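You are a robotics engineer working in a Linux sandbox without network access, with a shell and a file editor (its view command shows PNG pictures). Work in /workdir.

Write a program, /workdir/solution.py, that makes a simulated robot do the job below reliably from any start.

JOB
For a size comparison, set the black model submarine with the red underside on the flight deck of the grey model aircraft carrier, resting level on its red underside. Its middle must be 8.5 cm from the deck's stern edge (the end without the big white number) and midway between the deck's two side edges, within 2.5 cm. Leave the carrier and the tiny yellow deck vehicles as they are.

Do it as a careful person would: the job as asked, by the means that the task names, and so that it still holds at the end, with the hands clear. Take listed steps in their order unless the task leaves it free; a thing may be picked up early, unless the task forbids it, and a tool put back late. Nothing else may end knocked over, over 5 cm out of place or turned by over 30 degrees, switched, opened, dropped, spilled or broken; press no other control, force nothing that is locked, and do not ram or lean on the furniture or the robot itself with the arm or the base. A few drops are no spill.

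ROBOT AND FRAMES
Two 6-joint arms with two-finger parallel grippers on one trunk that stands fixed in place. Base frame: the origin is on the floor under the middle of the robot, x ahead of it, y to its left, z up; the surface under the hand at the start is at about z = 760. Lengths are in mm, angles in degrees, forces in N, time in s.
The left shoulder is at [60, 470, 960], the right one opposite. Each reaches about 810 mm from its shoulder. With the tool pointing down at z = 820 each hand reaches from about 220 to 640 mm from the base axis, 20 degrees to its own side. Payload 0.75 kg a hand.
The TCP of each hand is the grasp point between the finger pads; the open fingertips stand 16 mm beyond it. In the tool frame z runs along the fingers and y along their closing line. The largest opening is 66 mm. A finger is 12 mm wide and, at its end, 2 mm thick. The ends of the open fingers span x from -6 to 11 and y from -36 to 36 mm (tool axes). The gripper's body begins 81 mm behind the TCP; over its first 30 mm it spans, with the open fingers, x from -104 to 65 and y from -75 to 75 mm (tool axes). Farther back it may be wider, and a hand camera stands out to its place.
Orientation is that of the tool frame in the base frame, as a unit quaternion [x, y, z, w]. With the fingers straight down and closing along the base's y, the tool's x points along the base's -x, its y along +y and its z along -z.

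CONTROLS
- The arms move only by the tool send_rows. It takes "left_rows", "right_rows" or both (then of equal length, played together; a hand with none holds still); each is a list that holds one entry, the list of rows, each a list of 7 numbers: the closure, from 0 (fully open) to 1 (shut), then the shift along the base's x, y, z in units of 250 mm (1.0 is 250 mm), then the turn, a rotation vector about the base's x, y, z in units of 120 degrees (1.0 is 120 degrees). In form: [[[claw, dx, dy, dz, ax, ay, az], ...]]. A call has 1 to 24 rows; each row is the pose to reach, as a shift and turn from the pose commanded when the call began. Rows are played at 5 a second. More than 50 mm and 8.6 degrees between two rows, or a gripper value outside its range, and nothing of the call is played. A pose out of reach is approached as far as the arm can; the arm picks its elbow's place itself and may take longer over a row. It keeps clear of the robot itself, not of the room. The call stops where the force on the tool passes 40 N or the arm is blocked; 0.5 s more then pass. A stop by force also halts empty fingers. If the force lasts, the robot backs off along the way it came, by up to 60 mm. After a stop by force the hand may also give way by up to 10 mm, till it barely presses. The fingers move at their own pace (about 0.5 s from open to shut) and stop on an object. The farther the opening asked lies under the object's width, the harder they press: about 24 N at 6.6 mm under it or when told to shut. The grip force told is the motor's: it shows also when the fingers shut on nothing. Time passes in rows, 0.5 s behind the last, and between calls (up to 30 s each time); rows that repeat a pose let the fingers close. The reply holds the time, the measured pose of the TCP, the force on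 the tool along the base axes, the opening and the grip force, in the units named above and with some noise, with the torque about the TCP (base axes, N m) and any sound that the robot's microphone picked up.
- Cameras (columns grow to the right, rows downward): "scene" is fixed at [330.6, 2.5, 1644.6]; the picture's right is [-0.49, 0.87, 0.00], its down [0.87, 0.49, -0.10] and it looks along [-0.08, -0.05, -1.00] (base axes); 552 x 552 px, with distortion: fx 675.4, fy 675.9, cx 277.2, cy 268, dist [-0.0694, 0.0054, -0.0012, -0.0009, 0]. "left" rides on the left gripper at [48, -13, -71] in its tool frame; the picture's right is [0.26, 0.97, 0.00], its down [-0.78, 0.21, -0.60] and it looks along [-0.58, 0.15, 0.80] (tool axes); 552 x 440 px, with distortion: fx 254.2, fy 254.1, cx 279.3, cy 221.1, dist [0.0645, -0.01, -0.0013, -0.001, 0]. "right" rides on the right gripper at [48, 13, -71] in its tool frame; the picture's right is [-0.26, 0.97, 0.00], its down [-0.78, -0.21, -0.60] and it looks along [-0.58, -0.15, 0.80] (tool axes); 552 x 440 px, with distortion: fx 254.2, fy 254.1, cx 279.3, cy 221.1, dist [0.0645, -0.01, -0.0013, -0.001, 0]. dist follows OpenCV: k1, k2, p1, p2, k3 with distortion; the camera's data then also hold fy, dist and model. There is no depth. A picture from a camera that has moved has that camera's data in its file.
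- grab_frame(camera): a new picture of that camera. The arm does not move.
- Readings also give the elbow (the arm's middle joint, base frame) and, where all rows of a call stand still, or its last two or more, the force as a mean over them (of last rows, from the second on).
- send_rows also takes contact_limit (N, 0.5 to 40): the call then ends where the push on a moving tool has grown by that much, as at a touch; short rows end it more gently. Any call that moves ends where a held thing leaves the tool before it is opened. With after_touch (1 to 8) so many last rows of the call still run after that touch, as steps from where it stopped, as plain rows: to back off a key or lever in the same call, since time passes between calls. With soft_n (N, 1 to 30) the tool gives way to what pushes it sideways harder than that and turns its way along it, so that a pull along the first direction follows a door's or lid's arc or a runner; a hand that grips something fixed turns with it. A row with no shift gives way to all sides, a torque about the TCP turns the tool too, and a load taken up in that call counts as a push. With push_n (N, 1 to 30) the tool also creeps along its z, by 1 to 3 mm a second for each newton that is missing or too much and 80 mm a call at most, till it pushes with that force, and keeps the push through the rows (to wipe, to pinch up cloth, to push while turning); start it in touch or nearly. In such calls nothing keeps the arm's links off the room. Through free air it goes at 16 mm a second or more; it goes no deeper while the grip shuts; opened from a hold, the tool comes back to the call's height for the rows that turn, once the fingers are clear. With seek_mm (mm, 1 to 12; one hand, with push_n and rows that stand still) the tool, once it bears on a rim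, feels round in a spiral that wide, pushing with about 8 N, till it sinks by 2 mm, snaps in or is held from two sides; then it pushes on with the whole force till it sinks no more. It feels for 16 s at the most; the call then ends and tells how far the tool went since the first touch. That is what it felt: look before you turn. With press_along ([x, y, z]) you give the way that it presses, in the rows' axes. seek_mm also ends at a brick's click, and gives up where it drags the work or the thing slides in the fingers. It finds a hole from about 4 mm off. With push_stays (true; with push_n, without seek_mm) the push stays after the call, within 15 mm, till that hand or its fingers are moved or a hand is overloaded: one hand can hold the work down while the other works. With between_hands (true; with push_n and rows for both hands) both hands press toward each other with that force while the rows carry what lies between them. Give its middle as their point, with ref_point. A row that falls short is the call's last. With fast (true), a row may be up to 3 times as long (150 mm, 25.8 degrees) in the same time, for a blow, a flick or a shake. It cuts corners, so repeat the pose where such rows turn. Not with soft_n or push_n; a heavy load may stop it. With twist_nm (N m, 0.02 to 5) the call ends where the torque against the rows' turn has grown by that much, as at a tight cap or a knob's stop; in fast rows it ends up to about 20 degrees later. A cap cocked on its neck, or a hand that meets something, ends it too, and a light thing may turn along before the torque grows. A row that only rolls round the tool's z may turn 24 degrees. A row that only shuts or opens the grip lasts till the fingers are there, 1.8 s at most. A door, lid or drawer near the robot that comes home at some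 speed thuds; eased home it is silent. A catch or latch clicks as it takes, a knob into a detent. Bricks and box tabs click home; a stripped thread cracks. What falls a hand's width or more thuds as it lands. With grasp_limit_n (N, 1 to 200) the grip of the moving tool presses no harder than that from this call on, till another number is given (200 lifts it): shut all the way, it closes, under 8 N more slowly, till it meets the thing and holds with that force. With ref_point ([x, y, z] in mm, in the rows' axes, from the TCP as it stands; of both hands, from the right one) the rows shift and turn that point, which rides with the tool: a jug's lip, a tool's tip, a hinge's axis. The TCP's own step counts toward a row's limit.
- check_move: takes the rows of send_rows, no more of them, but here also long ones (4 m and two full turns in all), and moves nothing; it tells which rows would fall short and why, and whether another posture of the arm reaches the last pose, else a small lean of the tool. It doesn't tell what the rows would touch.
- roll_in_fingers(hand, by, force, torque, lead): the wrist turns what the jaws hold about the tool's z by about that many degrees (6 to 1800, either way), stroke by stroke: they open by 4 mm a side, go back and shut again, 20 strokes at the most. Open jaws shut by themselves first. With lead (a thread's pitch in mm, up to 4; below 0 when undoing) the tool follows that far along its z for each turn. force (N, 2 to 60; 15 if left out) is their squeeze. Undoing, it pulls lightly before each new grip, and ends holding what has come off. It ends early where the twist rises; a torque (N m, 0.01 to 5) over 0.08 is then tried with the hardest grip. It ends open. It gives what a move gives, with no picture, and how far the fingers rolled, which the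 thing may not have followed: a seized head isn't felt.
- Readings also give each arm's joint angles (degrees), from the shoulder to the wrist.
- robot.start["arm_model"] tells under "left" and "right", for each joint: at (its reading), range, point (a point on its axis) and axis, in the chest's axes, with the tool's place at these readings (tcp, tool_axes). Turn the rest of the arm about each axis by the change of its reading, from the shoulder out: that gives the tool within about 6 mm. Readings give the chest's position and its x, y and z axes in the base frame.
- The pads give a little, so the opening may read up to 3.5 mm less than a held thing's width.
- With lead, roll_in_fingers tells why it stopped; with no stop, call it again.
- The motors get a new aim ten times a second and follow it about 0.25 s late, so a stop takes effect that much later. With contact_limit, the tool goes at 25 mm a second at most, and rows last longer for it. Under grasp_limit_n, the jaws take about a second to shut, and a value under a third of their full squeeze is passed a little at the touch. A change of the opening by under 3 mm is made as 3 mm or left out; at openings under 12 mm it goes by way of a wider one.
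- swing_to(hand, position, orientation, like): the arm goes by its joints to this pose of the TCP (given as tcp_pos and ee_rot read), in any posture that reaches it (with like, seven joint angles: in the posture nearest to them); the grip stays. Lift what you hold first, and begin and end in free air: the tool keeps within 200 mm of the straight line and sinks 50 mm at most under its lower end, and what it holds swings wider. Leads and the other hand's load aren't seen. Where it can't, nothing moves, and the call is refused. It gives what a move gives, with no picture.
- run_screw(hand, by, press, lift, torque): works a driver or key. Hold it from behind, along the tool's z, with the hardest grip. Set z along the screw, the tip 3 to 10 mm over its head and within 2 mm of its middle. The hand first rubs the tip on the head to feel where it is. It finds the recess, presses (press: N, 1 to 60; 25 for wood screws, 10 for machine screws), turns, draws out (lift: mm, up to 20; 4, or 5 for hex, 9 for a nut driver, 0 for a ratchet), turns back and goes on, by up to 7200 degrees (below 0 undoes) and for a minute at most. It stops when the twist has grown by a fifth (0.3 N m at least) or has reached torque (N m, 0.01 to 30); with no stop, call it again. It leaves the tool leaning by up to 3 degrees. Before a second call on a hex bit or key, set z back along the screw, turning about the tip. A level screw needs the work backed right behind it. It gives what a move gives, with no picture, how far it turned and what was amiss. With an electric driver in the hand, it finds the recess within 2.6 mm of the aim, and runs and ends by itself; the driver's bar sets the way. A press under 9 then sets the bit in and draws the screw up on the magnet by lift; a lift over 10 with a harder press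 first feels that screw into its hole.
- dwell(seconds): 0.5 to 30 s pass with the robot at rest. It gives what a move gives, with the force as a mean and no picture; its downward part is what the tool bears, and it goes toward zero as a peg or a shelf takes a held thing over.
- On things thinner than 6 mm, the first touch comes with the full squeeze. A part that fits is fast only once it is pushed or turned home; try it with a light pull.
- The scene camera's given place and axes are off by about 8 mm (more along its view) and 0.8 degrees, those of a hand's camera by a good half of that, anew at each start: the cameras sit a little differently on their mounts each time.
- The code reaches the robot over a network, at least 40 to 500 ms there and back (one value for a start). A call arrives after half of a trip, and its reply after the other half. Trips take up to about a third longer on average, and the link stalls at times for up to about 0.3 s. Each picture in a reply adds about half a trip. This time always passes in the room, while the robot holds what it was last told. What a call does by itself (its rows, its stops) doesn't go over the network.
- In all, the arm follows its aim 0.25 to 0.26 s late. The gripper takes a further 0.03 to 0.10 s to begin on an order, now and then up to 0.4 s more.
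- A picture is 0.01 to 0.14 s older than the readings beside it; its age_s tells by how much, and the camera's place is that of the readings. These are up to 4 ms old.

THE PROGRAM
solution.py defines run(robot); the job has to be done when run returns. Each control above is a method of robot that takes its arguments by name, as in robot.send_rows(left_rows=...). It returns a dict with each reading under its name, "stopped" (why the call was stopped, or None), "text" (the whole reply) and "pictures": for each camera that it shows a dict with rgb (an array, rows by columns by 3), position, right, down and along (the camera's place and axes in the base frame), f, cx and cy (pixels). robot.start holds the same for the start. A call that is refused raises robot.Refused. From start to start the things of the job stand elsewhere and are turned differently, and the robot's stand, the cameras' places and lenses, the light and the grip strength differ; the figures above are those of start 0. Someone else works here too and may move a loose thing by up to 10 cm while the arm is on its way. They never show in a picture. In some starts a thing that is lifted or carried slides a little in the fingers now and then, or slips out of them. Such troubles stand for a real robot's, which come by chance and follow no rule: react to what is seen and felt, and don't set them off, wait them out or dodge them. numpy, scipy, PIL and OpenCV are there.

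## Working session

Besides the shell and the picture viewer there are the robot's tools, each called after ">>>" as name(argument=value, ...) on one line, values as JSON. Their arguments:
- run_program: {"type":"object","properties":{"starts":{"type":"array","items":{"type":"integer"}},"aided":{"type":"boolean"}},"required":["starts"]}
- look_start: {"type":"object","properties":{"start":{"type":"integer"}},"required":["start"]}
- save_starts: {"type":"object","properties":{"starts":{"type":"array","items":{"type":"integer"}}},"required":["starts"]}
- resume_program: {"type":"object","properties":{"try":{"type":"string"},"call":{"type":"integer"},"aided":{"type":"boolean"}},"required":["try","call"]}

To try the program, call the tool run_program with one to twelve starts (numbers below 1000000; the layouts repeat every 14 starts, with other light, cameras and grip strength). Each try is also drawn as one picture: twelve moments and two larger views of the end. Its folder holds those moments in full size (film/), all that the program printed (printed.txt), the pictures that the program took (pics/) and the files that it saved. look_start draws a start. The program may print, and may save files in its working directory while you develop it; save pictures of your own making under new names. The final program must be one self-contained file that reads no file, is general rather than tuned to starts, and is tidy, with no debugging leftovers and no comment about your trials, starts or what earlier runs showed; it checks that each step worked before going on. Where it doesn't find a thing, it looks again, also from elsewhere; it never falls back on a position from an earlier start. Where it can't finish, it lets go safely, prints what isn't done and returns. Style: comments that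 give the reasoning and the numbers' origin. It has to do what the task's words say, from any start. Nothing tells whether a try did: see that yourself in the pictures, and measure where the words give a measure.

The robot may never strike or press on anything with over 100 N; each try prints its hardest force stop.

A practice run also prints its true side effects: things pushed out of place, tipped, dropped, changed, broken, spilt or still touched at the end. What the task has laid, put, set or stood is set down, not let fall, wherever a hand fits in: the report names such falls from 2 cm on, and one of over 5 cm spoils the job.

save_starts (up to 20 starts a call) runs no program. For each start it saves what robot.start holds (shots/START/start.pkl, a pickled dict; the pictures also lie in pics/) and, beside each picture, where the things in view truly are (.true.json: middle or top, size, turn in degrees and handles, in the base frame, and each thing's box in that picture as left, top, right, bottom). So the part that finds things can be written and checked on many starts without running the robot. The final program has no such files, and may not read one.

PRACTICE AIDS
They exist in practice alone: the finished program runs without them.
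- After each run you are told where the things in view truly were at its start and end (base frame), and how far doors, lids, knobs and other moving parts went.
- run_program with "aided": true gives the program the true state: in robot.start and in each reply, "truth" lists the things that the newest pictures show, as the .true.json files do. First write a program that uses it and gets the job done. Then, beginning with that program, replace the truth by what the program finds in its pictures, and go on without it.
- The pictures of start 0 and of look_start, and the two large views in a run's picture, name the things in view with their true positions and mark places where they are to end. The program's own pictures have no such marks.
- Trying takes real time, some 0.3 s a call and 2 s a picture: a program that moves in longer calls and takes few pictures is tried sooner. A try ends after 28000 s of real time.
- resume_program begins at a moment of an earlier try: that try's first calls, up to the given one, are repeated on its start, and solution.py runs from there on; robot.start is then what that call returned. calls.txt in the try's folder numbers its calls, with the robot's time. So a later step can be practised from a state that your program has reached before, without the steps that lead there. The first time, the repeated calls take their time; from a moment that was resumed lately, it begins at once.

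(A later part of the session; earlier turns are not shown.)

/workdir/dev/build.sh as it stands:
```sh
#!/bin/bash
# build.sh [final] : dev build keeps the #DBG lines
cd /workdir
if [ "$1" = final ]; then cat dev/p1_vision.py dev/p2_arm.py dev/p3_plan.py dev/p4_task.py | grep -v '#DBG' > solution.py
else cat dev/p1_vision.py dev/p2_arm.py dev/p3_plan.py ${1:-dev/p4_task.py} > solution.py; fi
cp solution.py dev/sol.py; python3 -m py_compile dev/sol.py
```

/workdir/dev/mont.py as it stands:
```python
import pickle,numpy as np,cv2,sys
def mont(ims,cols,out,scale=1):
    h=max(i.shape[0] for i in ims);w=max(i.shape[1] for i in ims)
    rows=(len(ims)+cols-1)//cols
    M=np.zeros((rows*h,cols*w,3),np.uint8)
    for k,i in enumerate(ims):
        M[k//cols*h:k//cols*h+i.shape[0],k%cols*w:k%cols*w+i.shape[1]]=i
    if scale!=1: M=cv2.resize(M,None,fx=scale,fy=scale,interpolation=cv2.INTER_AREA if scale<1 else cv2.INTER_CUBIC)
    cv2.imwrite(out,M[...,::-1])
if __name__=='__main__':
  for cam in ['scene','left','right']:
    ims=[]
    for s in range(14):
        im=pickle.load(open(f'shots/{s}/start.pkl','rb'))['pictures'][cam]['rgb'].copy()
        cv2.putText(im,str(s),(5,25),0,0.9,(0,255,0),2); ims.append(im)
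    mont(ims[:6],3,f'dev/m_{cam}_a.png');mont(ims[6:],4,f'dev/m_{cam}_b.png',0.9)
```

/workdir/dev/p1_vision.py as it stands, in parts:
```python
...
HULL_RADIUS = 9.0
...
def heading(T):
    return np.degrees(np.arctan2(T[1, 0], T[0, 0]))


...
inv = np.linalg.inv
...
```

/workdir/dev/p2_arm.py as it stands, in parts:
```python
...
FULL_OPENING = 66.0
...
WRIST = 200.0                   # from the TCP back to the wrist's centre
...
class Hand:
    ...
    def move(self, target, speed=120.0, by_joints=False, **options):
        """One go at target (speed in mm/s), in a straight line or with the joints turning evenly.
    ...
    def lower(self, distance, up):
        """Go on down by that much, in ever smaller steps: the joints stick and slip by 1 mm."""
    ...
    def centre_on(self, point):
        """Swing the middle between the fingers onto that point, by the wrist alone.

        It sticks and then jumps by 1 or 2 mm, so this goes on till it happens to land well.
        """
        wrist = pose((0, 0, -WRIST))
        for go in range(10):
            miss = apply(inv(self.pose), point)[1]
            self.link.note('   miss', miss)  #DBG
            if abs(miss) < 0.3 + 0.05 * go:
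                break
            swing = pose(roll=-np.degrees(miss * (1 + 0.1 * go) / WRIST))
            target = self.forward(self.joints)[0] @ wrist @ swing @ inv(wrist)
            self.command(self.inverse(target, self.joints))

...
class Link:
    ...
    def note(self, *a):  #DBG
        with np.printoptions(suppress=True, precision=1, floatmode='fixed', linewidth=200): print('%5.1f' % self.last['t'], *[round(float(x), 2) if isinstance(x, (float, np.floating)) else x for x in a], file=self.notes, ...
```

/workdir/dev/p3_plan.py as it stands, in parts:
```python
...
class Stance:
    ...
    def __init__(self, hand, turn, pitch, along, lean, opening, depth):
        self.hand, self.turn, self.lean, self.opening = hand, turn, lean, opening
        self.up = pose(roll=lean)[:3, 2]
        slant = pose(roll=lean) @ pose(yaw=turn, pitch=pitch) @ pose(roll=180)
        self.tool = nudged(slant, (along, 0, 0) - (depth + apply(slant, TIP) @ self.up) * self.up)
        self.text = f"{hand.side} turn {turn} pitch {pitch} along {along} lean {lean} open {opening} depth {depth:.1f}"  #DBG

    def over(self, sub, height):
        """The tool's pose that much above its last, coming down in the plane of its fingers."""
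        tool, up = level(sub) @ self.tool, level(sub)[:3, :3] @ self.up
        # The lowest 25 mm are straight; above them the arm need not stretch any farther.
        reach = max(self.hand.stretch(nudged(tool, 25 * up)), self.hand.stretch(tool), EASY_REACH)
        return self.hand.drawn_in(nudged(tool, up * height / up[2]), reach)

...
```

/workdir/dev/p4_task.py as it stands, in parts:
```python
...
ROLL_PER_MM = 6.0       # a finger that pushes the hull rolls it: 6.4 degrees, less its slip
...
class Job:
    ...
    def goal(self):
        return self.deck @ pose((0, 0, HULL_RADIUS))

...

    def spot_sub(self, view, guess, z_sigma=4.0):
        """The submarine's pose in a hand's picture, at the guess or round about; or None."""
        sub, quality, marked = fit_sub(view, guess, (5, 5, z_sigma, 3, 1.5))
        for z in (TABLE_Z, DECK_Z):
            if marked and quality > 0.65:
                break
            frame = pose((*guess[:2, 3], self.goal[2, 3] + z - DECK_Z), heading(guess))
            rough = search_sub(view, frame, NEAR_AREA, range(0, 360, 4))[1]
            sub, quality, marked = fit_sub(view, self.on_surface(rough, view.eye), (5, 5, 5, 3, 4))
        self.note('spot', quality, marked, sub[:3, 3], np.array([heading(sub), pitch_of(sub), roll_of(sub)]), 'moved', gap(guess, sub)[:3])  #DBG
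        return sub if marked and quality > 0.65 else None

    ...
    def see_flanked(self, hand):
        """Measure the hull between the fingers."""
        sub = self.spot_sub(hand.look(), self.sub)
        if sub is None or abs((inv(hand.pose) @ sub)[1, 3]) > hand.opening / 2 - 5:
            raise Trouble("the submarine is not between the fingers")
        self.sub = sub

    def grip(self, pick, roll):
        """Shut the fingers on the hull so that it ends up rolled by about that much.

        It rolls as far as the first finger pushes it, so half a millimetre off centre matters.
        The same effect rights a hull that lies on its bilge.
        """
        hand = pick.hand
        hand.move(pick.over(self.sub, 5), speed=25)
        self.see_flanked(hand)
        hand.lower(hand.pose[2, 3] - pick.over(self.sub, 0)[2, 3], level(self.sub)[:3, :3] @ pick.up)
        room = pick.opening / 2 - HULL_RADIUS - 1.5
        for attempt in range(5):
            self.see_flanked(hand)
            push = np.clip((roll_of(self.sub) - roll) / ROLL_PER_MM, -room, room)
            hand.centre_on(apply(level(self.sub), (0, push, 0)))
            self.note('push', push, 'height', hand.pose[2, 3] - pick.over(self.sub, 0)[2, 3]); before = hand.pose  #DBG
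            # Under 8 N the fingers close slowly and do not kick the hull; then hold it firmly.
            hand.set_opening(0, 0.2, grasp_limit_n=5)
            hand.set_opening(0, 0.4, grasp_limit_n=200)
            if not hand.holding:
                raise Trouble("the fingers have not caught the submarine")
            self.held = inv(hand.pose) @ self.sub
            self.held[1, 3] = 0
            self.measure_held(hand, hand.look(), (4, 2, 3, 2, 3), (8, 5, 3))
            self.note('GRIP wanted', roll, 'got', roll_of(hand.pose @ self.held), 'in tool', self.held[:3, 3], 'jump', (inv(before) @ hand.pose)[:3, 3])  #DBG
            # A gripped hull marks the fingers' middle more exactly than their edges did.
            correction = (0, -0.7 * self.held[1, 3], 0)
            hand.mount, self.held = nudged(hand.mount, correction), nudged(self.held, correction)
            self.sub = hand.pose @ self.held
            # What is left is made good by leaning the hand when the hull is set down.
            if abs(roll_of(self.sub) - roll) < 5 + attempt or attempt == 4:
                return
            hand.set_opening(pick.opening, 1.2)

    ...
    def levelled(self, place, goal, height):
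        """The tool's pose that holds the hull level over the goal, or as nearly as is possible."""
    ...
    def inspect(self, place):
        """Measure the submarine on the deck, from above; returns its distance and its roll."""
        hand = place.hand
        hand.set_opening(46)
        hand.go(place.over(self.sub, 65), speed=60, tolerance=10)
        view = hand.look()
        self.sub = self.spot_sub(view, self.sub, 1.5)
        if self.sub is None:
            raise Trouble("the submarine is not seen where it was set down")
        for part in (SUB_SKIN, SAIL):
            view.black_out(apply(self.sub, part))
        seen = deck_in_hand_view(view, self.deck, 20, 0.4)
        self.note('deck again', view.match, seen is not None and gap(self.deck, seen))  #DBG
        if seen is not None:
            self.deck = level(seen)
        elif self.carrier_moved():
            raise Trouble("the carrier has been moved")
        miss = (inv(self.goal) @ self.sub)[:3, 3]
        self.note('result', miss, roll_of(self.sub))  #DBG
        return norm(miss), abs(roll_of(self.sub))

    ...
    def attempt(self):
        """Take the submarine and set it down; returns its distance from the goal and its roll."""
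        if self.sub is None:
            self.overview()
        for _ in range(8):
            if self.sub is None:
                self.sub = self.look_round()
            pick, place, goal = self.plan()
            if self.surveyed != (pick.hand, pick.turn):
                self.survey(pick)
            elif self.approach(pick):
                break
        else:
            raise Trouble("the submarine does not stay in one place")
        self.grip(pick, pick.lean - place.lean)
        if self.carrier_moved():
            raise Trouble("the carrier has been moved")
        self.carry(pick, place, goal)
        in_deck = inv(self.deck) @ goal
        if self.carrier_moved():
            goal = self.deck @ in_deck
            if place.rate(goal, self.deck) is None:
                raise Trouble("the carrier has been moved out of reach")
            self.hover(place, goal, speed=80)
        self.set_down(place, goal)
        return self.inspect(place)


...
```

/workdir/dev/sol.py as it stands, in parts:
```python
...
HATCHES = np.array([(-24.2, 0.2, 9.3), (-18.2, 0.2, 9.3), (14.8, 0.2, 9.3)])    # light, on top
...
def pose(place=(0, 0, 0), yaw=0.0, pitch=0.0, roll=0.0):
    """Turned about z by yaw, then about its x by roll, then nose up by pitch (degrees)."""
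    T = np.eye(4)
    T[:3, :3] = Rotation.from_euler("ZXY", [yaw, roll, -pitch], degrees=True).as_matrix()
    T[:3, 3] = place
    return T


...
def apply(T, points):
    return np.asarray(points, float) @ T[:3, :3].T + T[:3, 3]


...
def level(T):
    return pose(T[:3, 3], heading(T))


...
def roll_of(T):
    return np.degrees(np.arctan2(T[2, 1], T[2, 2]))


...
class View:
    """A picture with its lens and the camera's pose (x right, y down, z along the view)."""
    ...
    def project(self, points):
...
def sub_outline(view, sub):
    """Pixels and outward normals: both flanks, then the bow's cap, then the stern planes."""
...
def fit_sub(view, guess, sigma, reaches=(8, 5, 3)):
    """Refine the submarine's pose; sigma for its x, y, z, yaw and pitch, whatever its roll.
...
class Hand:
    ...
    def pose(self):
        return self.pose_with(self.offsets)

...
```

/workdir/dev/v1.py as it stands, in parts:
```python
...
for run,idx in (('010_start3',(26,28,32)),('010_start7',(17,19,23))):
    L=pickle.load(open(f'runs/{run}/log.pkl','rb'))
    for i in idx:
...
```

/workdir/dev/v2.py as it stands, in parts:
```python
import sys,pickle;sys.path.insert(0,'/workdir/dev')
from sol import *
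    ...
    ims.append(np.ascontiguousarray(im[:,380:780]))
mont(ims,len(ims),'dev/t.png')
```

>>> run_program(starts=[0,3,7,2], aided=true)

```text
start 0: the program ran to its end; ended at 145 s after 66 calls; force stops 0; side effects: none; picture: runs/013_start0/film.png
truly, at the start (base frame, mm): model submarine middle [299.0, -15.0, 777.0], turned 90.0 degrees; aft flight deck top [462.0, -15.0, 842.0], turned 90.0 degrees; tiny crash crane middle [477.0, -188.0, 852.0], turned 90.0 degrees; model aircraft carrier middle [464.0, -204.0, 856.0], turned 90.0 degrees; tiny tow tractor middle [461.0, -238.0, 847.0], turned 90.0 degrees; tiny tow tractor middle [478.0, -244.0, 847.0], turned 90.0 degrees; plain light sprue rod middle [571.0, 59.0, 764.0], turned 90.0 degrees; sprue stub middle [480.0, -252.0, 844.0], turned 90.0 degrees; tiny fire truck middle [474.0, -272.0, 849.0], turned 90.0 degrees; sprue stub middle [472.0, -282.0, 848.0], turned 90.0 degrees; thick dark runner with an end pin middle [569.0, 12.0, 765.0], turned 90.0 degrees; light runner with three pins middle [582.0, 45.0, 765.0], turned 90.0 degrees; short dark pinned offcut middle [563.0, -25.0, 764.0], turned 90.0 degrees; dark T-shaped runner middle [579.0, -5.0, 765.0], turned 90.0 degrees; very thin light sprue rod middle [586.0, 6.0, 764.0], turned 90.0 degrees; long light runner with a short branch middle [592.0, 20.0, 765.0], turned 90.0 degrees
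truly, at the end (base frame, mm): model submarine middle [464.0, -17.0, 859.0], turned 90.0 degrees; aft flight deck top [462.0, -15.0, 842.0], turned 90.0 degrees; turntable platter middle [410.0, -715.0, 810.0], turned to -0.0 degrees (shut 0.0, open 360.0); display turntable middle [434.0, -715.0, 775.0], turned 90.0 degrees; turntable switch middle [513.0, -725.0, 795.0], slid to 0.0 (shut 0.0, open 10.0); sprue stub middle [472.0, -282.0, 848.0], turned 90.0 degrees; tiny fire truck middle [474.0, -272.0, 849.0], turned 90.0 degrees; sprue stub middle [480.0, -252.0, 844.0], turned 90.0 degrees; tiny tow tractor middle [461.0, -238.0, 847.0], turned 90.0 degrees; tiny tow tractor middle [478.0, -244.0, 847.0], turned 90.0 degrees
truly, parts that move: turntable platter turns from 0 (shut) to 360 (open) degrees: -0 at the start, -0 to -0 on the way, -0 at the end; turntable switch slides from 0 (shut) to 10 (open) mm: 0 at the start, 0 to 0 on the way, 0 at the end; booklet cover turns from 0 (shut) to 180 (open) degrees: -0 at the start, -0 to -0 on the way, -0 at the end
Done: the submarine rests on the aft flight deck.

start 3: the program ran to its end; ended at 136 s after 73 calls; force stops 0; side effects: none; picture: runs/013_start3/film.png
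truly, at the start (base frame, mm): model submarine middle [346.0, 49.0, 777.0], turned 90.0 degrees; aft flight deck top [512.0, 35.0, 842.0], turned 90.0 degrees; model aircraft carrier middle [514.0, -154.0, 856.0], turned 90.0 degrees; tiny crash crane middle [527.0, -138.0, 852.0], turned 90.0 degrees; tiny tow tractor middle [511.0, -188.0, 847.0], turned 90.0 degrees; tiny tow tractor middle [528.0, -194.0, 847.0], turned 90.0 degrees; tiny fire truck middle [524.0, -222.0, 849.0], turned 90.0 degrees; sprue stub middle [522.0, -231.0, 848.0], turned 90.0 degrees; wooden display base middle [500.0, -169.0, 775.0], turned 90.0 degrees; ship nameplate middle [584.0, -156.0, 786.0], turned 90.0 degrees; tiny wide-winged bomber middle [603.0, -170.0, 788.0], turned 90.0 degrees; dark runner with a middle pin middle [613.0, -145.0, 765.0], turned 90.0 degrees; tiny swept-wing attack jet middle [606.0, -228.0, 786.0], turned 89.0 degrees; tiny mid-size delta jet middle [605.0, -259.0, 786.0], turned 90.0 degrees; aircraft sprue middle [626.0, -206.0, 778.0], turned 90.0 degrees; sanding stick middle [619.0, -202.0, 761.0], turned 90.0 degrees
truly, at the end (base frame, mm): model submarine middle [513.0, 41.0, 859.0], turned 89.0 degrees; aft flight deck top [512.0, 35.0, 842.0], turned 90.0 degrees; turntable platter middle [460.0, -665.0, 810.0], turned to -0.0 degrees (shut 0.0, open 360.0); display turntable middle [484.0, -665.0, 775.0], turned 90.0 degrees; turntable switch middle [563.0, -675.0, 795.0], slid to 0.0 (shut 0.0, open 10.0); mixer cup middle [425.0, -895.0, 821.0], turned to -0.0 degrees (shut 0.0, open 360.0)
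truly, parts that move: dial turns from 0 (shut) to 355 (open) degrees: 0 at the start, 0 to 0 on the way, 0 at the end; booklet cover turns from 0 (shut) to 180 (open) degrees: -0 at the start, -0 to -0 on the way, -0 at the end; turntable platter turns from 0 (shut) to 360 (open) degrees: -0 at the start, -0 to -0 on the way, -0 at the end; turntable switch slides from 0 (shut) to 10 (open) mm: 0 at the start, 0 to 0 on the way, 0 at the end; mixer cup turns from 0 (shut) to 360 (open) degrees: -0 at the start, -0 to -0 on the way, -0 at the end
Done: the submarine rests on the aft flight deck.

start 7: the program ran to its end; ended at 159 s after 92 calls; force stops 0; side effects: none; picture: runs/013_start7/film.png
truly, at the start (base frame, mm): model submarine middle [338.0, -88.0, 777.0], turned 90.0 degrees; aft flight deck top [512.0, 35.0, 842.0], turned 90.0 degrees; tiny tow tractor middle [511.0, -188.0, 847.0], turned 90.0 degrees; tiny crash crane middle [527.0, -138.0, 852.0], turned 90.0 degrees; model aircraft carrier middle [514.0, -154.0, 856.0], turned 90.0 degrees; tiny tow tractor middle [528.0, -194.0, 847.0], turned 90.0 degrees; tiny fire truck middle [524.0, -222.0, 849.0], turned 90.0 degrees; sprue stub middle [522.0, -232.0, 848.0], turned 90.0 degrees; wooden display base middle [499.0, -169.0, 775.0], turned 90.0 degrees; ship nameplate middle [584.0, -157.0, 786.0], turned 90.0 degrees; plain light sprue rod middle [621.0, 109.0, 764.0], turned 90.0 degrees; thick dark runner with an end pin middle [619.0, 62.0, 765.0], turned 90.0 degrees; tiny wide-winged bomber middle [602.0, -170.0, 788.0], turned 90.0 degrees; light runner with three pins middle [632.0, 95.0, 765.0], turned 90.0 degrees; dark T-shaped runner middle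 [629.0, 45.0, 765.0], turned 90.0 degrees; tiny swept-wing attack jet middle [605.0, -228.0, 786.0], turned 89.0 degrees
truly, at the end (base frame, mm): model submarine middle [517.0, 35.0, 859.0], turned 90.0 degrees; aft flight deck top [512.0, 35.0, 842.0], turned 90.0 degrees; turntable platter middle [460.0, -665.0, 810.0], turned to -0.0 degrees (shut 0.0, open 360.0); display turntable middle [484.0, -665.0, 775.0], turned 90.0 degrees; turntable switch middle [563.0, -675.0, 795.0], slid to 0.0 (shut 0.0, open 10.0); mixer cup middle [425.0, -895.0, 821.0], turned to -0.0 degrees (shut 0.0, open 360.0)
truly, parts that move: turntable platter turns from 0 (shut) to 360 (open) degrees: -0 at the start, -0 to -0 on the way, -0 at the end; turntable switch slides from 0 (shut) to 10 (open) mm: 0 at the start, 0 to 0 on the way, 0 at the end; booklet cover turns from 0 (shut) to 180 (open) degrees: -0 at the start, -0 to -0 on the way, -0 at the end; mixer cup turns from 0 (shut) to 360 (open) degrees: -0 at the start, -0 to -0 on the way, -0 at the end
Done: the submarine rests on the aft flight deck.

start 2: the program ran to its end; ended at 147 s after 63 calls; force stops 0; side effects: none; picture: runs/013_start2/film.png
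truly, at the start (base frame, mm): model submarine middle [391.0, -162.0, 777.0], turned 90.0 degrees; aft flight deck top [562.0, -15.0, 842.0], turned 90.0 degrees; tiny tow tractor middle [561.0, -238.0, 847.0], turned 90.0 degrees; tiny fire truck middle [574.0, -272.0, 849.0], turned 90.0 degrees; sprue stub middle [572.0, -282.0, 848.0], turned 90.0 degrees; tiny tow tractor middle [578.0, -244.0, 847.0], turned 90.0 degrees; sprue stub middle [580.0, -252.0, 844.0], turned 90.0 degrees; tiny crash crane middle [577.0, -188.0, 852.0], turned 90.0 degrees; model aircraft carrier middle [564.0, -204.0, 856.0], turned 90.0 degrees; wooden display base middle [549.0, -219.0, 775.0], turned 90.0 degrees; plain light sprue rod middle [671.0, 59.0, 764.0], turned 90.0 degrees; thick dark runner with an end pin middle [669.0, 12.0, 765.0], turned 90.0 degrees; short dark pinned offcut middle [663.0, -25.0, 764.0], turned 90.0 degrees; light runner with three pins middle [682.0, 45.0, 765.0], turned 90.0 degrees; dark T-shaped runner middle [679.0, -5.0, 765.0], turned 90.0 degrees; very thin light sprue rod middle [686.0, 6.0, 764.0], turned 90.0 degrees
truly, at the end (base frame, mm): model submarine middle [562.0, -13.0, 859.0], turned 89.0 degrees; aft flight deck top [562.0, -15.0, 842.0], turned 90.0 degrees; turntable platter middle [510.0, -715.0, 810.0], turned to -0.0 degrees (shut 0.0, open 360.0); display turntable middle [534.0, -715.0, 775.0], turned 90.0 degrees
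truly, parts that move: turntable platter turns from 0 (shut) to 360 (open) degrees: -0 at the start, -0 to -0 on the way, -0 at the end; booklet cover turns from 0 (shut) to 180 (open) degrees: -0 at the start, -0 to -0 on the way, -0 at the end
Done: the submarine rests on the aft flight deck.
```

```bash
cd /workdir; python3 dev/brief.py runs/013_*
```

```text
== runs/013_start0 Done: the submarine rests on the aft flight deck.
  14.7 PLAN left turn 0 pitch 30 along 4 lean 0 open 40 depth 6.5 -> 0 [0.5 -166.9 -73.0] -0.0   P0 299 -15 777 y90 t0 | 462 -15 842 y90
  48.8 PLAN left turn 0 pitch 30 along 4 lean 0 open 40 depth 6.5 -> 0 [0.5 -166.9 -73.0] 0.0 
  80.4 push -0.08 height 1.43 misses 0.51 1.02 0.73 0.26
  85.2 GRIP wanted 0 got -2.1 in tool [-11.3 0.3 8.0] jump [1.5 0.4 -0.3]   P8 300 -15 777 y90 t1 | 462 -15 842 y90
  118.7 released, tips 9.94   P16 463 -15 869 y90 t1 | 462 -15 842 y90
  125.6 result [4.3 -0.6 3.2] -2.64   P18 464 -17 859 y90 t0 | 462 -15 842 y90
== runs/013_start2 Done: the submarine rests on the aft flight deck.
  13.9 PLAN left turn 0 pitch 40 along -20 lean 10 open 40 depth 3.8 -> 10 [150.6 -176.8 -73.0] -0.0   P0 391 -162 777 y90 t0 | 562 -15 842 y90
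  49.0 PLAN left turn 0 pitch 40 along -20 lean 15 open 34 depth 3.5 -> 15 [150.6 -176.8 -73.0] -0.0 
  84.3 push -0.03 height -1.75 misses 0.9 -0.42 -0.06
  89.0 GRIP wanted 0 got -1.05 in tool [10.4 -0.3 22.0] jump [1.5 0.1 -0.3]   P8 391 -162 778 y90 t1 | 562 -15 842 y90
  120.6 released, tips 2.09   P16 563 -13 868 y90 t0 | 562 -15 842 y90
  128.4 result [-1.2 -2.8 2.2] -3.14   P18 562 -13 859 y89 t0 | 562 -15 842 y90
== runs/013_start3 Done: the submarine rests on the aft flight deck.
  13.3 PLAN left turn 0 pitch 40 along -8 lean 0 open 40 depth 6.5 -> 0 [-7.8 -168.7 -73.0] 0.0   P0 346 49 777 y90 t0 | 512 35 842 y90
  45.9 PLAN left turn 0 pitch 35 along 4 lean 0 open 40 depth 6.5 -> 0 [-7.8 -168.7 -73.0] -0.0 
  59.3 PLAN left turn 0 pitch 35 along 4 lean 0 open 40 depth 6.5 -> 0 [73.5 -178.5 -72.4] -0.0   P4 334 -38 777 y90 t10 | 512 35 842 y90
  84.7 push 1.57 height 1.07 misses 0.03
  88.8 GRIP wanted 0 got -2.47 in tool [-10.8 0.1 4.2] jump [0.5 0.4 0.1]   P11 337 -39 778 y90 t2 | 512 35 842 y90
  116.2 released, tips 4.39   P19 513 40 870 y90 t1 | 512 35 842 y90
  122.1 result [-4.3 -1.5 1.0] 1.61   P21 513 41 859 y89 t1 | 512 35 842 y90
== runs/013_start7 Done: the submarine rests on the aft flight deck.
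  13.3 PLAN left turn 0 pitch 40 along 4 lean 0 open 40 depth 6.5 -> 0 [128.1 -174.8 -73.0] -0.0   P0 338 -88 777 y90 t0 | 512 35 842 y90
  46.1 PLAN left turn 0 pitch 35 along 4 lean 0 open 40 depth 6.5 -> 0 [128.1 -174.8 -73.0] -0.0 
  72.3 push -0.11 height -1.66 misses 1.85 1.34 0.91 -0.1
  76.0 GRIP wanted 0 got 6.4 in tool [-8.2 0.1 3.7] jump [-0.0 0.7 -0.1]   P8 336 -88 778 y89 t6 | 512 35 842 y90
  81.1 push 0.92 height -1.17 misses -0.39 -0.4 -0.3
  85.3 GRIP wanted 0 got 7.12 in tool [-9.0 0.1 4.0] jump [-0.0 -0.1 0.1]   P10 337 -88 777 y90 t7 | 512 35 842 y90
  92.8 push 1.24 height -1.49 misses -1.71 -0.64 -0.54 -0.53 -0.33
  96.7 GRIP wanted 0 got -9.53 in tool [-8.4 -0.0 4.5] jump [0.4 -0.8 -0.3]   P12 341 -88 777 y90 t9 | 512 35 842 y90
  102.8 push -1.54 height -2.01 misses 1.61 0.93 0.52 0.4
  106.5 GRIP wanted 0 got 5.62 in tool [-6.3 0.1 4.9] jump [0.0 0.9 -0.1]   P14 338 -88 777 y90 t5 | 512 35 842 y90
  136.6 released, tips 2.75   P22 515 35 870 y90 t1 | 512 35 842 y90
  144.2 result [1.8 2.4 1.3] 1.72   P24 517 35 859 y90 t0 | 512 35 842 y90
```

```bash
cd /workdir; tail -n 27 runs/013_start0/notes.txt | sed 's/  */ /g' | cut -c1-170; grep -h 'lower\|relaxed' runs/013_start{2,3,7}/notes.txt| sed 's/  */ /g'
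```

```text
 99.3 held 0.75 True 17.1 [469.9 -2.5 877.1] [-89.4 -0.1 -0.4] moved [ 0.1 0.1 -0.1 0.3 -1.1 -0.3]
 99.3 PIC 14 scene [([462.0, -9.0, 883.0], 90.0, 1), ([462.0, -15.0, 842.0], 90.0, None)]
 99.3 carrier (0.86, 33058) [-0.0 0.1 0.0 0.0 0.0 -0.0]
102.7 go left [472.0 -11.0 892.0] miss [ 0.8 2.1 0.1 0.5 -0.7 -0.2] None [-16.6 16.6 -0.1] [ 43.2 48.7 51.4 26.3 60.7 123.1] 17.1
102.7 PIC 15 left [([464.0, -14.0, 885.0], 90.0, 1), ([462.0, -15.0, 842.0], 90.0, None)]
102.7 held 0.78 True 17.1 [472.0 -7.0 879.0] [-89.5 0.2 -0.2] moved [ 0.0 0.1 -0.1 0.3 -0.5 -0.3]
105.4 go left [472.0 -11.0 874.0] miss [ 4.1 -0.6 3.1 0.3 -0.8 -0.2] None [ 1.8 -0.6 5.3] [ 43.3 48.9 54.9 27.0 57.7 121.5] 17.1
107.0 go left [472.0 -11.0 874.0] miss [ 1.6 3.1 -1.3 0.8 -0.8 -0.1] None [-5.9 4.8 2.1] [ 43.3 49.7 52.8 27.1 58.6 121.9] 17.1
107.0 PIC 16 left [([463.0, -15.0, 869.0], 90.0, 1), ([462.0, -15.0, 842.0], 90.0, None)]
107.0 held 0.74 True 17.1 [471.2 -8.3 862.4] [-89.5 0.2 -0.6] moved [-0.0 0.1 -0.2 0.4 -0.2 -0.2]
107.0 keel 10.83 tips 16.48
113.5 lower 9.33 left 0.39 sent 14.36 lead [ 0.1 0.9 0.3 -0.5 -0.4 -0.2]
115.0 relaxed 1.24
118.7 opening 30.0 31.1 0.0 None
118.7 released, tips 9.94
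118.7 PIC 17 left [([464.0, -17.0, 859.0], 90.0, 0), ([462.0, -15.0, 842.0], 90.0, None)]
121.6 go left [471.0 -16.0 893.0] miss [-1.2 1.4 5.3 -0.2 -0.7 -0.4] None [-2.7 1.2 -7.8] [ 43.3 50.3 49.1 26.6 61.5 123.8] 31.1
123.4 opening 46 46.1 0.2 None
125.6 go left [465.0 -8.0 926.0] miss [1.4 1.1 0.6 0.6 0.0 0.3] None [ 21.7 -21.1 -1.2] [ 43.3 45.6 50.7 25.9 64.5 125.2] 46.1
125.6 PIC 18 left [([464.0, -17.0, 859.0], 90.0, 0), ([462.0, -15.0, 842.0], 90.0, None)]
125.6 spot 0.93 True [471.5 -10.3 854.5] [-90.0 0.8 -2.6] moved [-0.2 -0.0 3.5]
125.6 deck again (0.92, 12393) [ 0.3 -1.0 0.3 -0.2 -0.0 0.1]
125.6 result [ 4.3 -0.6 3.2] -2.64
129.0 go left [455.0 -1.0 967.0] miss [ 2.0 0.5 3.5 -0.4 -1.4 -0.0] None [-0.7 0.9 -8.3] [ 43.2 41.9 50.0 25.6 69.6 127.6] 46.1
142.2 go left [ 300.0 560.0 1080.0] miss [ -2.9 1.3 -25.7 1.9 -3.4 0.3] None [13.1 4.1 7.0] [-20.4 -15.6 98.2 2.2 102.0 -22.1] 46.1
144.2 go left [ 300.0 560.0 1080.0] miss [ 1.9 0.6 -1.7 0.0 -0.1 -0.2] None [11.6 4.9 8.3] [-20.4 -19.3 106.0 1.6 94.1 -21.7] 46.1
144.2 PIC 19 scene [([464.0, -17.0, 859.0], 90.0, 0), ([462.0, -15.0, 842.0], 90.0, None)]
 79.2 lower 4.43 left -0.26 sent 5.13 lead [-0.1 1.0 -0.4 -0.1 -0.2 0.2]
 80.6 relaxed -0.34
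115.4 lower 7.09 left -0.53 sent 6.29 lead [0.0 1.0 0.1 0.7 0.1 0.0]
116.9 relaxed -0.93
 83.6 lower 5.72 left 0.34 sent 8.43 lead [ 0.1 1.1 -0.3 -0.4 0.1 0.1]
 84.7 relaxed 1.26
112.1 lower 10.94 left 0.45 sent 10.38 lead [-0.1 1.1 0.2 0.7 -0.1 0.1]
113.3 relaxed 0.35
 67.4 lower 7.14 left -0.99 sent 8.07 lead [-0.1 0.8 -0.2 0.1 -0.5 -0.2]
 68.6 relaxed -1.58
132.5 lower 7.98 left -2.11 sent 14.01 lead [-0.1 1.1 -0.3 -0.2 0.0 -0.3]
133.7 relaxed -0.2
```

```bash
cd /workdir; cat > dev/v3.py <<'E'
import sys,pickle,glob;sys.path.insert(0,'/workdir/dev')
from sol import *
from mont import mont
np.set_printoptions(suppress=True,precision=1,linewidth=200)
ims=[]
for run in sorted(glob.glob('runs/01[03]_*')):
  L=pickle.load(open(f'{run}/log.pkl','rb'))
  for e in L[-3:-1]:
    v=View(e['pic']);v.pose=e['pose'];j=e['job'];g=j['sub'].copy();g[2,3]=j['deck'][2,3]+9.6
    t=[o for o in e['truth'] if o['name']=='model submarine'][0]['tilt']
    out=[]
    for sg,re in (((5,5,1.5,3,1.5),(8,5,3)),((5,5,0.1,3,0.1),(8,5,3)),((3,3,0.1,2,0.1),(5,3,2))):
        s,q,m=fit_sub(v,level(g)@pose(roll=roll_of(g)),sg,re);out.append('%.2f roll %.1f dz %.1f'%(q,roll_of(s),s[2,3]-g[2,3]))
    print(run,'true',t,out)
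  if '013' in run:
    im=(255*(v.rgb/255)**0.7).astype(np.uint8);c=v.project(s[:3,3]).astype(int);x0,y0=c[0]-45,max(c[1]-135,0)
    im=cv2.resize(im[y0:y0+260,x0:x0+90],None,fx=3.5,fy=3.5,interpolation=cv2.INTER_CUBIC)
    for p in np.r_[sub_outline(v,s)[0],v.project(apply(s,HATCHES))]: cv2.circle(im,(int((p[0]-x0+.5)*3.5),int((p[1]-y0+.5)*3.5)),1,(255,0,255),-1)
    ims.append(im)
mont(ims,4,'dev/t.png')
E
python3 dev/v3.py
```

```text
runs/010_start0 true 3 ['0.39 roll -15.1 dz 1.8', '0.73 roll 3.2 dz -0.0', '0.73 roll 3.2 dz -0.0']
runs/010_start0 true 3 ['0.96 roll 4.1 dz 0.1', '0.95 roll 4.2 dz -0.0', '0.95 roll 4.2 dz -0.0']
runs/010_start3 true 3 ['0.89 roll 1.2 dz 1.0', '0.82 roll 1.2 dz 0.2', '0.82 roll 1.3 dz 0.2']
runs/010_start3 true 3 ['0.88 roll 2.3 dz 0.7', '0.88 roll 2.5 dz 0.1', '0.88 roll 2.5 dz 0.1']
runs/010_start7 true 2 ['0.57 roll -4.9 dz 0.8', '0.60 roll -0.3 dz 0.2', '0.61 roll -0.1 dz 0.2']
runs/010_start7 true 2 ['0.90 roll 2.7 dz -0.0', '0.91 roll 3.0 dz -0.0', '0.94 roll 3.3 dz -0.0']
runs/013_start0 true 0 ['0.85 roll -0.3 dz 1.8', '0.78 roll -0.3 dz 0.3', '0.78 roll -0.4 dz 0.3']
runs/013_start0 true 0 ['0.90 roll -2.8 dz 3.0', '0.82 roll -0.7 dz 0.1', '0.82 roll -0.9 dz 0.1']
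runs/013_start2 true 0 ['0.87 roll -1.3 dz 0.5', '0.85 roll -1.2 dz 0.1', '0.85 roll -1.2 dz 0.1']
runs/013_start2 true 0 ['0.89 roll -2.8 dz 1.0', '0.86 roll -2.4 dz 0.0', '0.86 roll -2.4 dz 0.0']
runs/013_start3 true 1 ['0.89 roll 0.7 dz 0.9', '0.84 roll 0.9 dz 0.2', '0.84 roll 0.9 dz 0.2']
runs/013_start3 true 1 ['0.94 roll 1.7 dz 0.9', '0.94 roll 1.7 dz 0.1', '0.94 roll 1.7 dz 0.1']
runs/013_start7 true 0 ['0.81 roll -2.4 dz 1.6', '0.74 roll -1.8 dz 0.3', '0.75 roll -1.8 dz 0.3']
runs/013_start7 true 0 ['0.95 roll 1.8 dz 0.6', '0.95 roll 1.8 dz 0.0', '0.95 roll 1.9 dz 0.0']
```

View /workdir/dev/t.png

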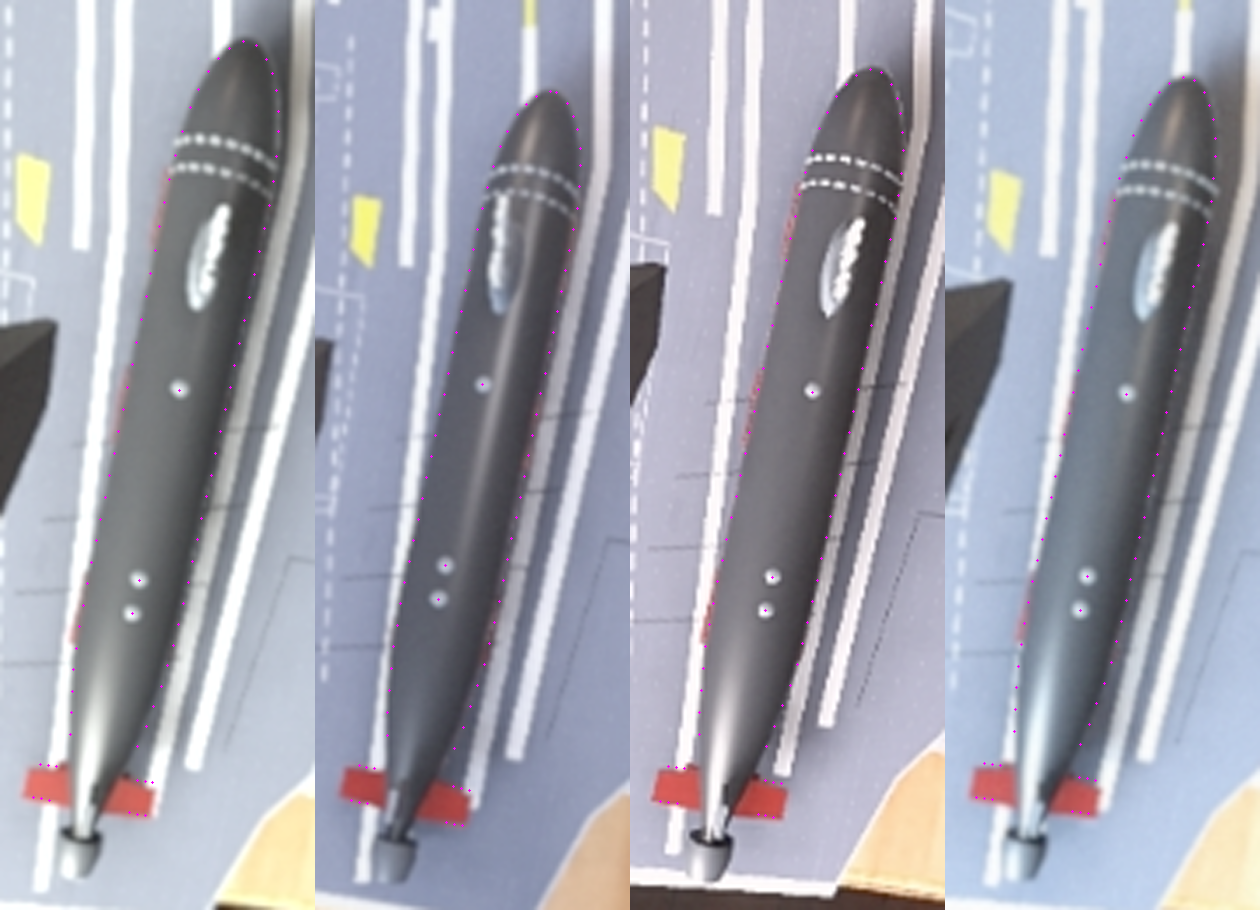

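```bash
cd /workdir; cat > dev/ed.py <<'E'
def rep(path, a, b):
    s=open(path).read(); assert s.count(a)==1,(path,a[:60],s.count(a)); open(path,'w').write(s.replace(a,b))
def cut(path, a, b, new):
    s=open(path).read(); i=s.index(a); j=s.index(b,i); open(path,'w').write(s[:i]+new+s[j:])
P1,P2,P3,P4=['/workdir/dev/'+n for n in ('p1_vision.py','p2_arm.py','p3_plan.py','p4_task.py')]
E
cd dev; python3 - <<'E'
from ed import *
rep(P4,'''    def spot_sub(self, view, guess, z_sigma=4.0):
        """The submarine's pose in a hand's picture, at the guess or round about; or None."""
        sub, quality, marked = fit_sub(view, guess, (5, 5, z_sigma, 3, 1.5))''','''    def spot_sub(self, view, guess, z_sigma=4.0):
        """The submarine's pose in a hand's picture, at the guess or round about; or None."""
        sub, quality, marked = fit_sub(view, guess, (5, 5, z_sigma, 3, 0.4 * z_sigma))''')
rep(P4,"        self.sub = self.spot_sub(view, self.sub, 1.5)\n","        # Its height is held fast, or the shadow beside the hull would pass for part of it.\n        self.sub = self.spot_sub(view, self.sub, 0.15)\n")
rep(P4,'''        self.sub = hand.pose @ self.held
        self.sub[2, 3] = goal[2, 3]
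''','''        sub = hand.pose @ self.held
        self.sub = pose((*sub[:2, 3], goal[2, 3]), heading(sub), roll=roll_of(sub))
''')
cut(P4,"    def grip(self, pick, roll):","            # Under 8 N",'''    def grip(self, pick, place, goal):
        """Shut the fingers on the hull so that it can be held level at the goal.

        It rolls as far as the first finger pushes it, so half a millimetre off centre matters.
        The same effect rights a hull that lies on its bilge.
        """
        hand, roll = pick.hand, pick.lean - place.lean
        hand.move(pick.over(self.sub, 5), speed=25)
        room = pick.opening / 2 - HULL_RADIUS - 3
        for attempt in range(5):
            for _ in range(3):
                self.see_flanked(hand)
                if (height := hand.pose[2, 3] - pick.over(self.sub, 0)[2, 3]) < 0.3 * pick.depth:
                    break
                hand.lower(height, level(self.sub)[:3, :3] @ pick.up)
            push = np.clip((roll_of(self.sub) - roll) / ROLL_PER_MM, -room, room)
            hand.centre_on(apply(level(self.sub), (0, push, 0)))
            self.note('push', push, 'height', hand.pose[2, 3] - pick.over(self.sub, 0)[2, 3]); before = hand.pose  #DBG
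''')
rep(P4,'''            # What is left is made good by leaning the hand when the hull is set down.
            if abs(roll_of(self.sub) - roll) < 5 + attempt or attempt == 4:
                return
''','''            # A few degrees can be made good by leaning the hand when the hull is set down.
            left = roll_of(self.levelled(place, goal, 10) @ self.held)
            if (abs(roll_of(self.sub) - roll) < 7 + attempt and abs(left) < 2 + attempt
                    or attempt == 4):
                return
''')
rep(P4,"self.grip(pick, pick.lean - place.lean)","self.grip(pick, place, goal)")
rep(P3,"        self.up = pose(roll=lean)[:3, 2]\n","        self.depth, self.up = depth, pose(roll=lean)[:3, 2]\n")
rep(P2,'''        It sticks and then jumps by 1 or 2 mm, so this goes on till it happens to land well.
        """
        wrist = pose((0, 0, -WRIST))
        for go in range(10):
            miss = apply(inv(self.pose), point)[1]
            self.link.note('   miss', miss)  #DBG
            if abs(miss) < 0.3 + 0.05 * go:
                break
''','''        It sticks and then jumps by 1 or 2 mm, so this goes on till it happens to land well.
        Moving fingers shake it loose; they do so at each go, lest it jump as they shut.
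        """
        wrist, closure = pose((0, 0, -WRIST)), self.closure
        for go in range(10):
            miss = apply(inv(self.pose), point)[1]
            self.link.note('   miss', miss)  #DBG
            if go and abs(miss) < 0.25 + 0.05 * go:
                break
            self.closure = closure + (4 / FULL_OPENING if go % 2 == 0 else 0)
''')
E
cd ..; dev/build.sh
```

```text
(no output)
```

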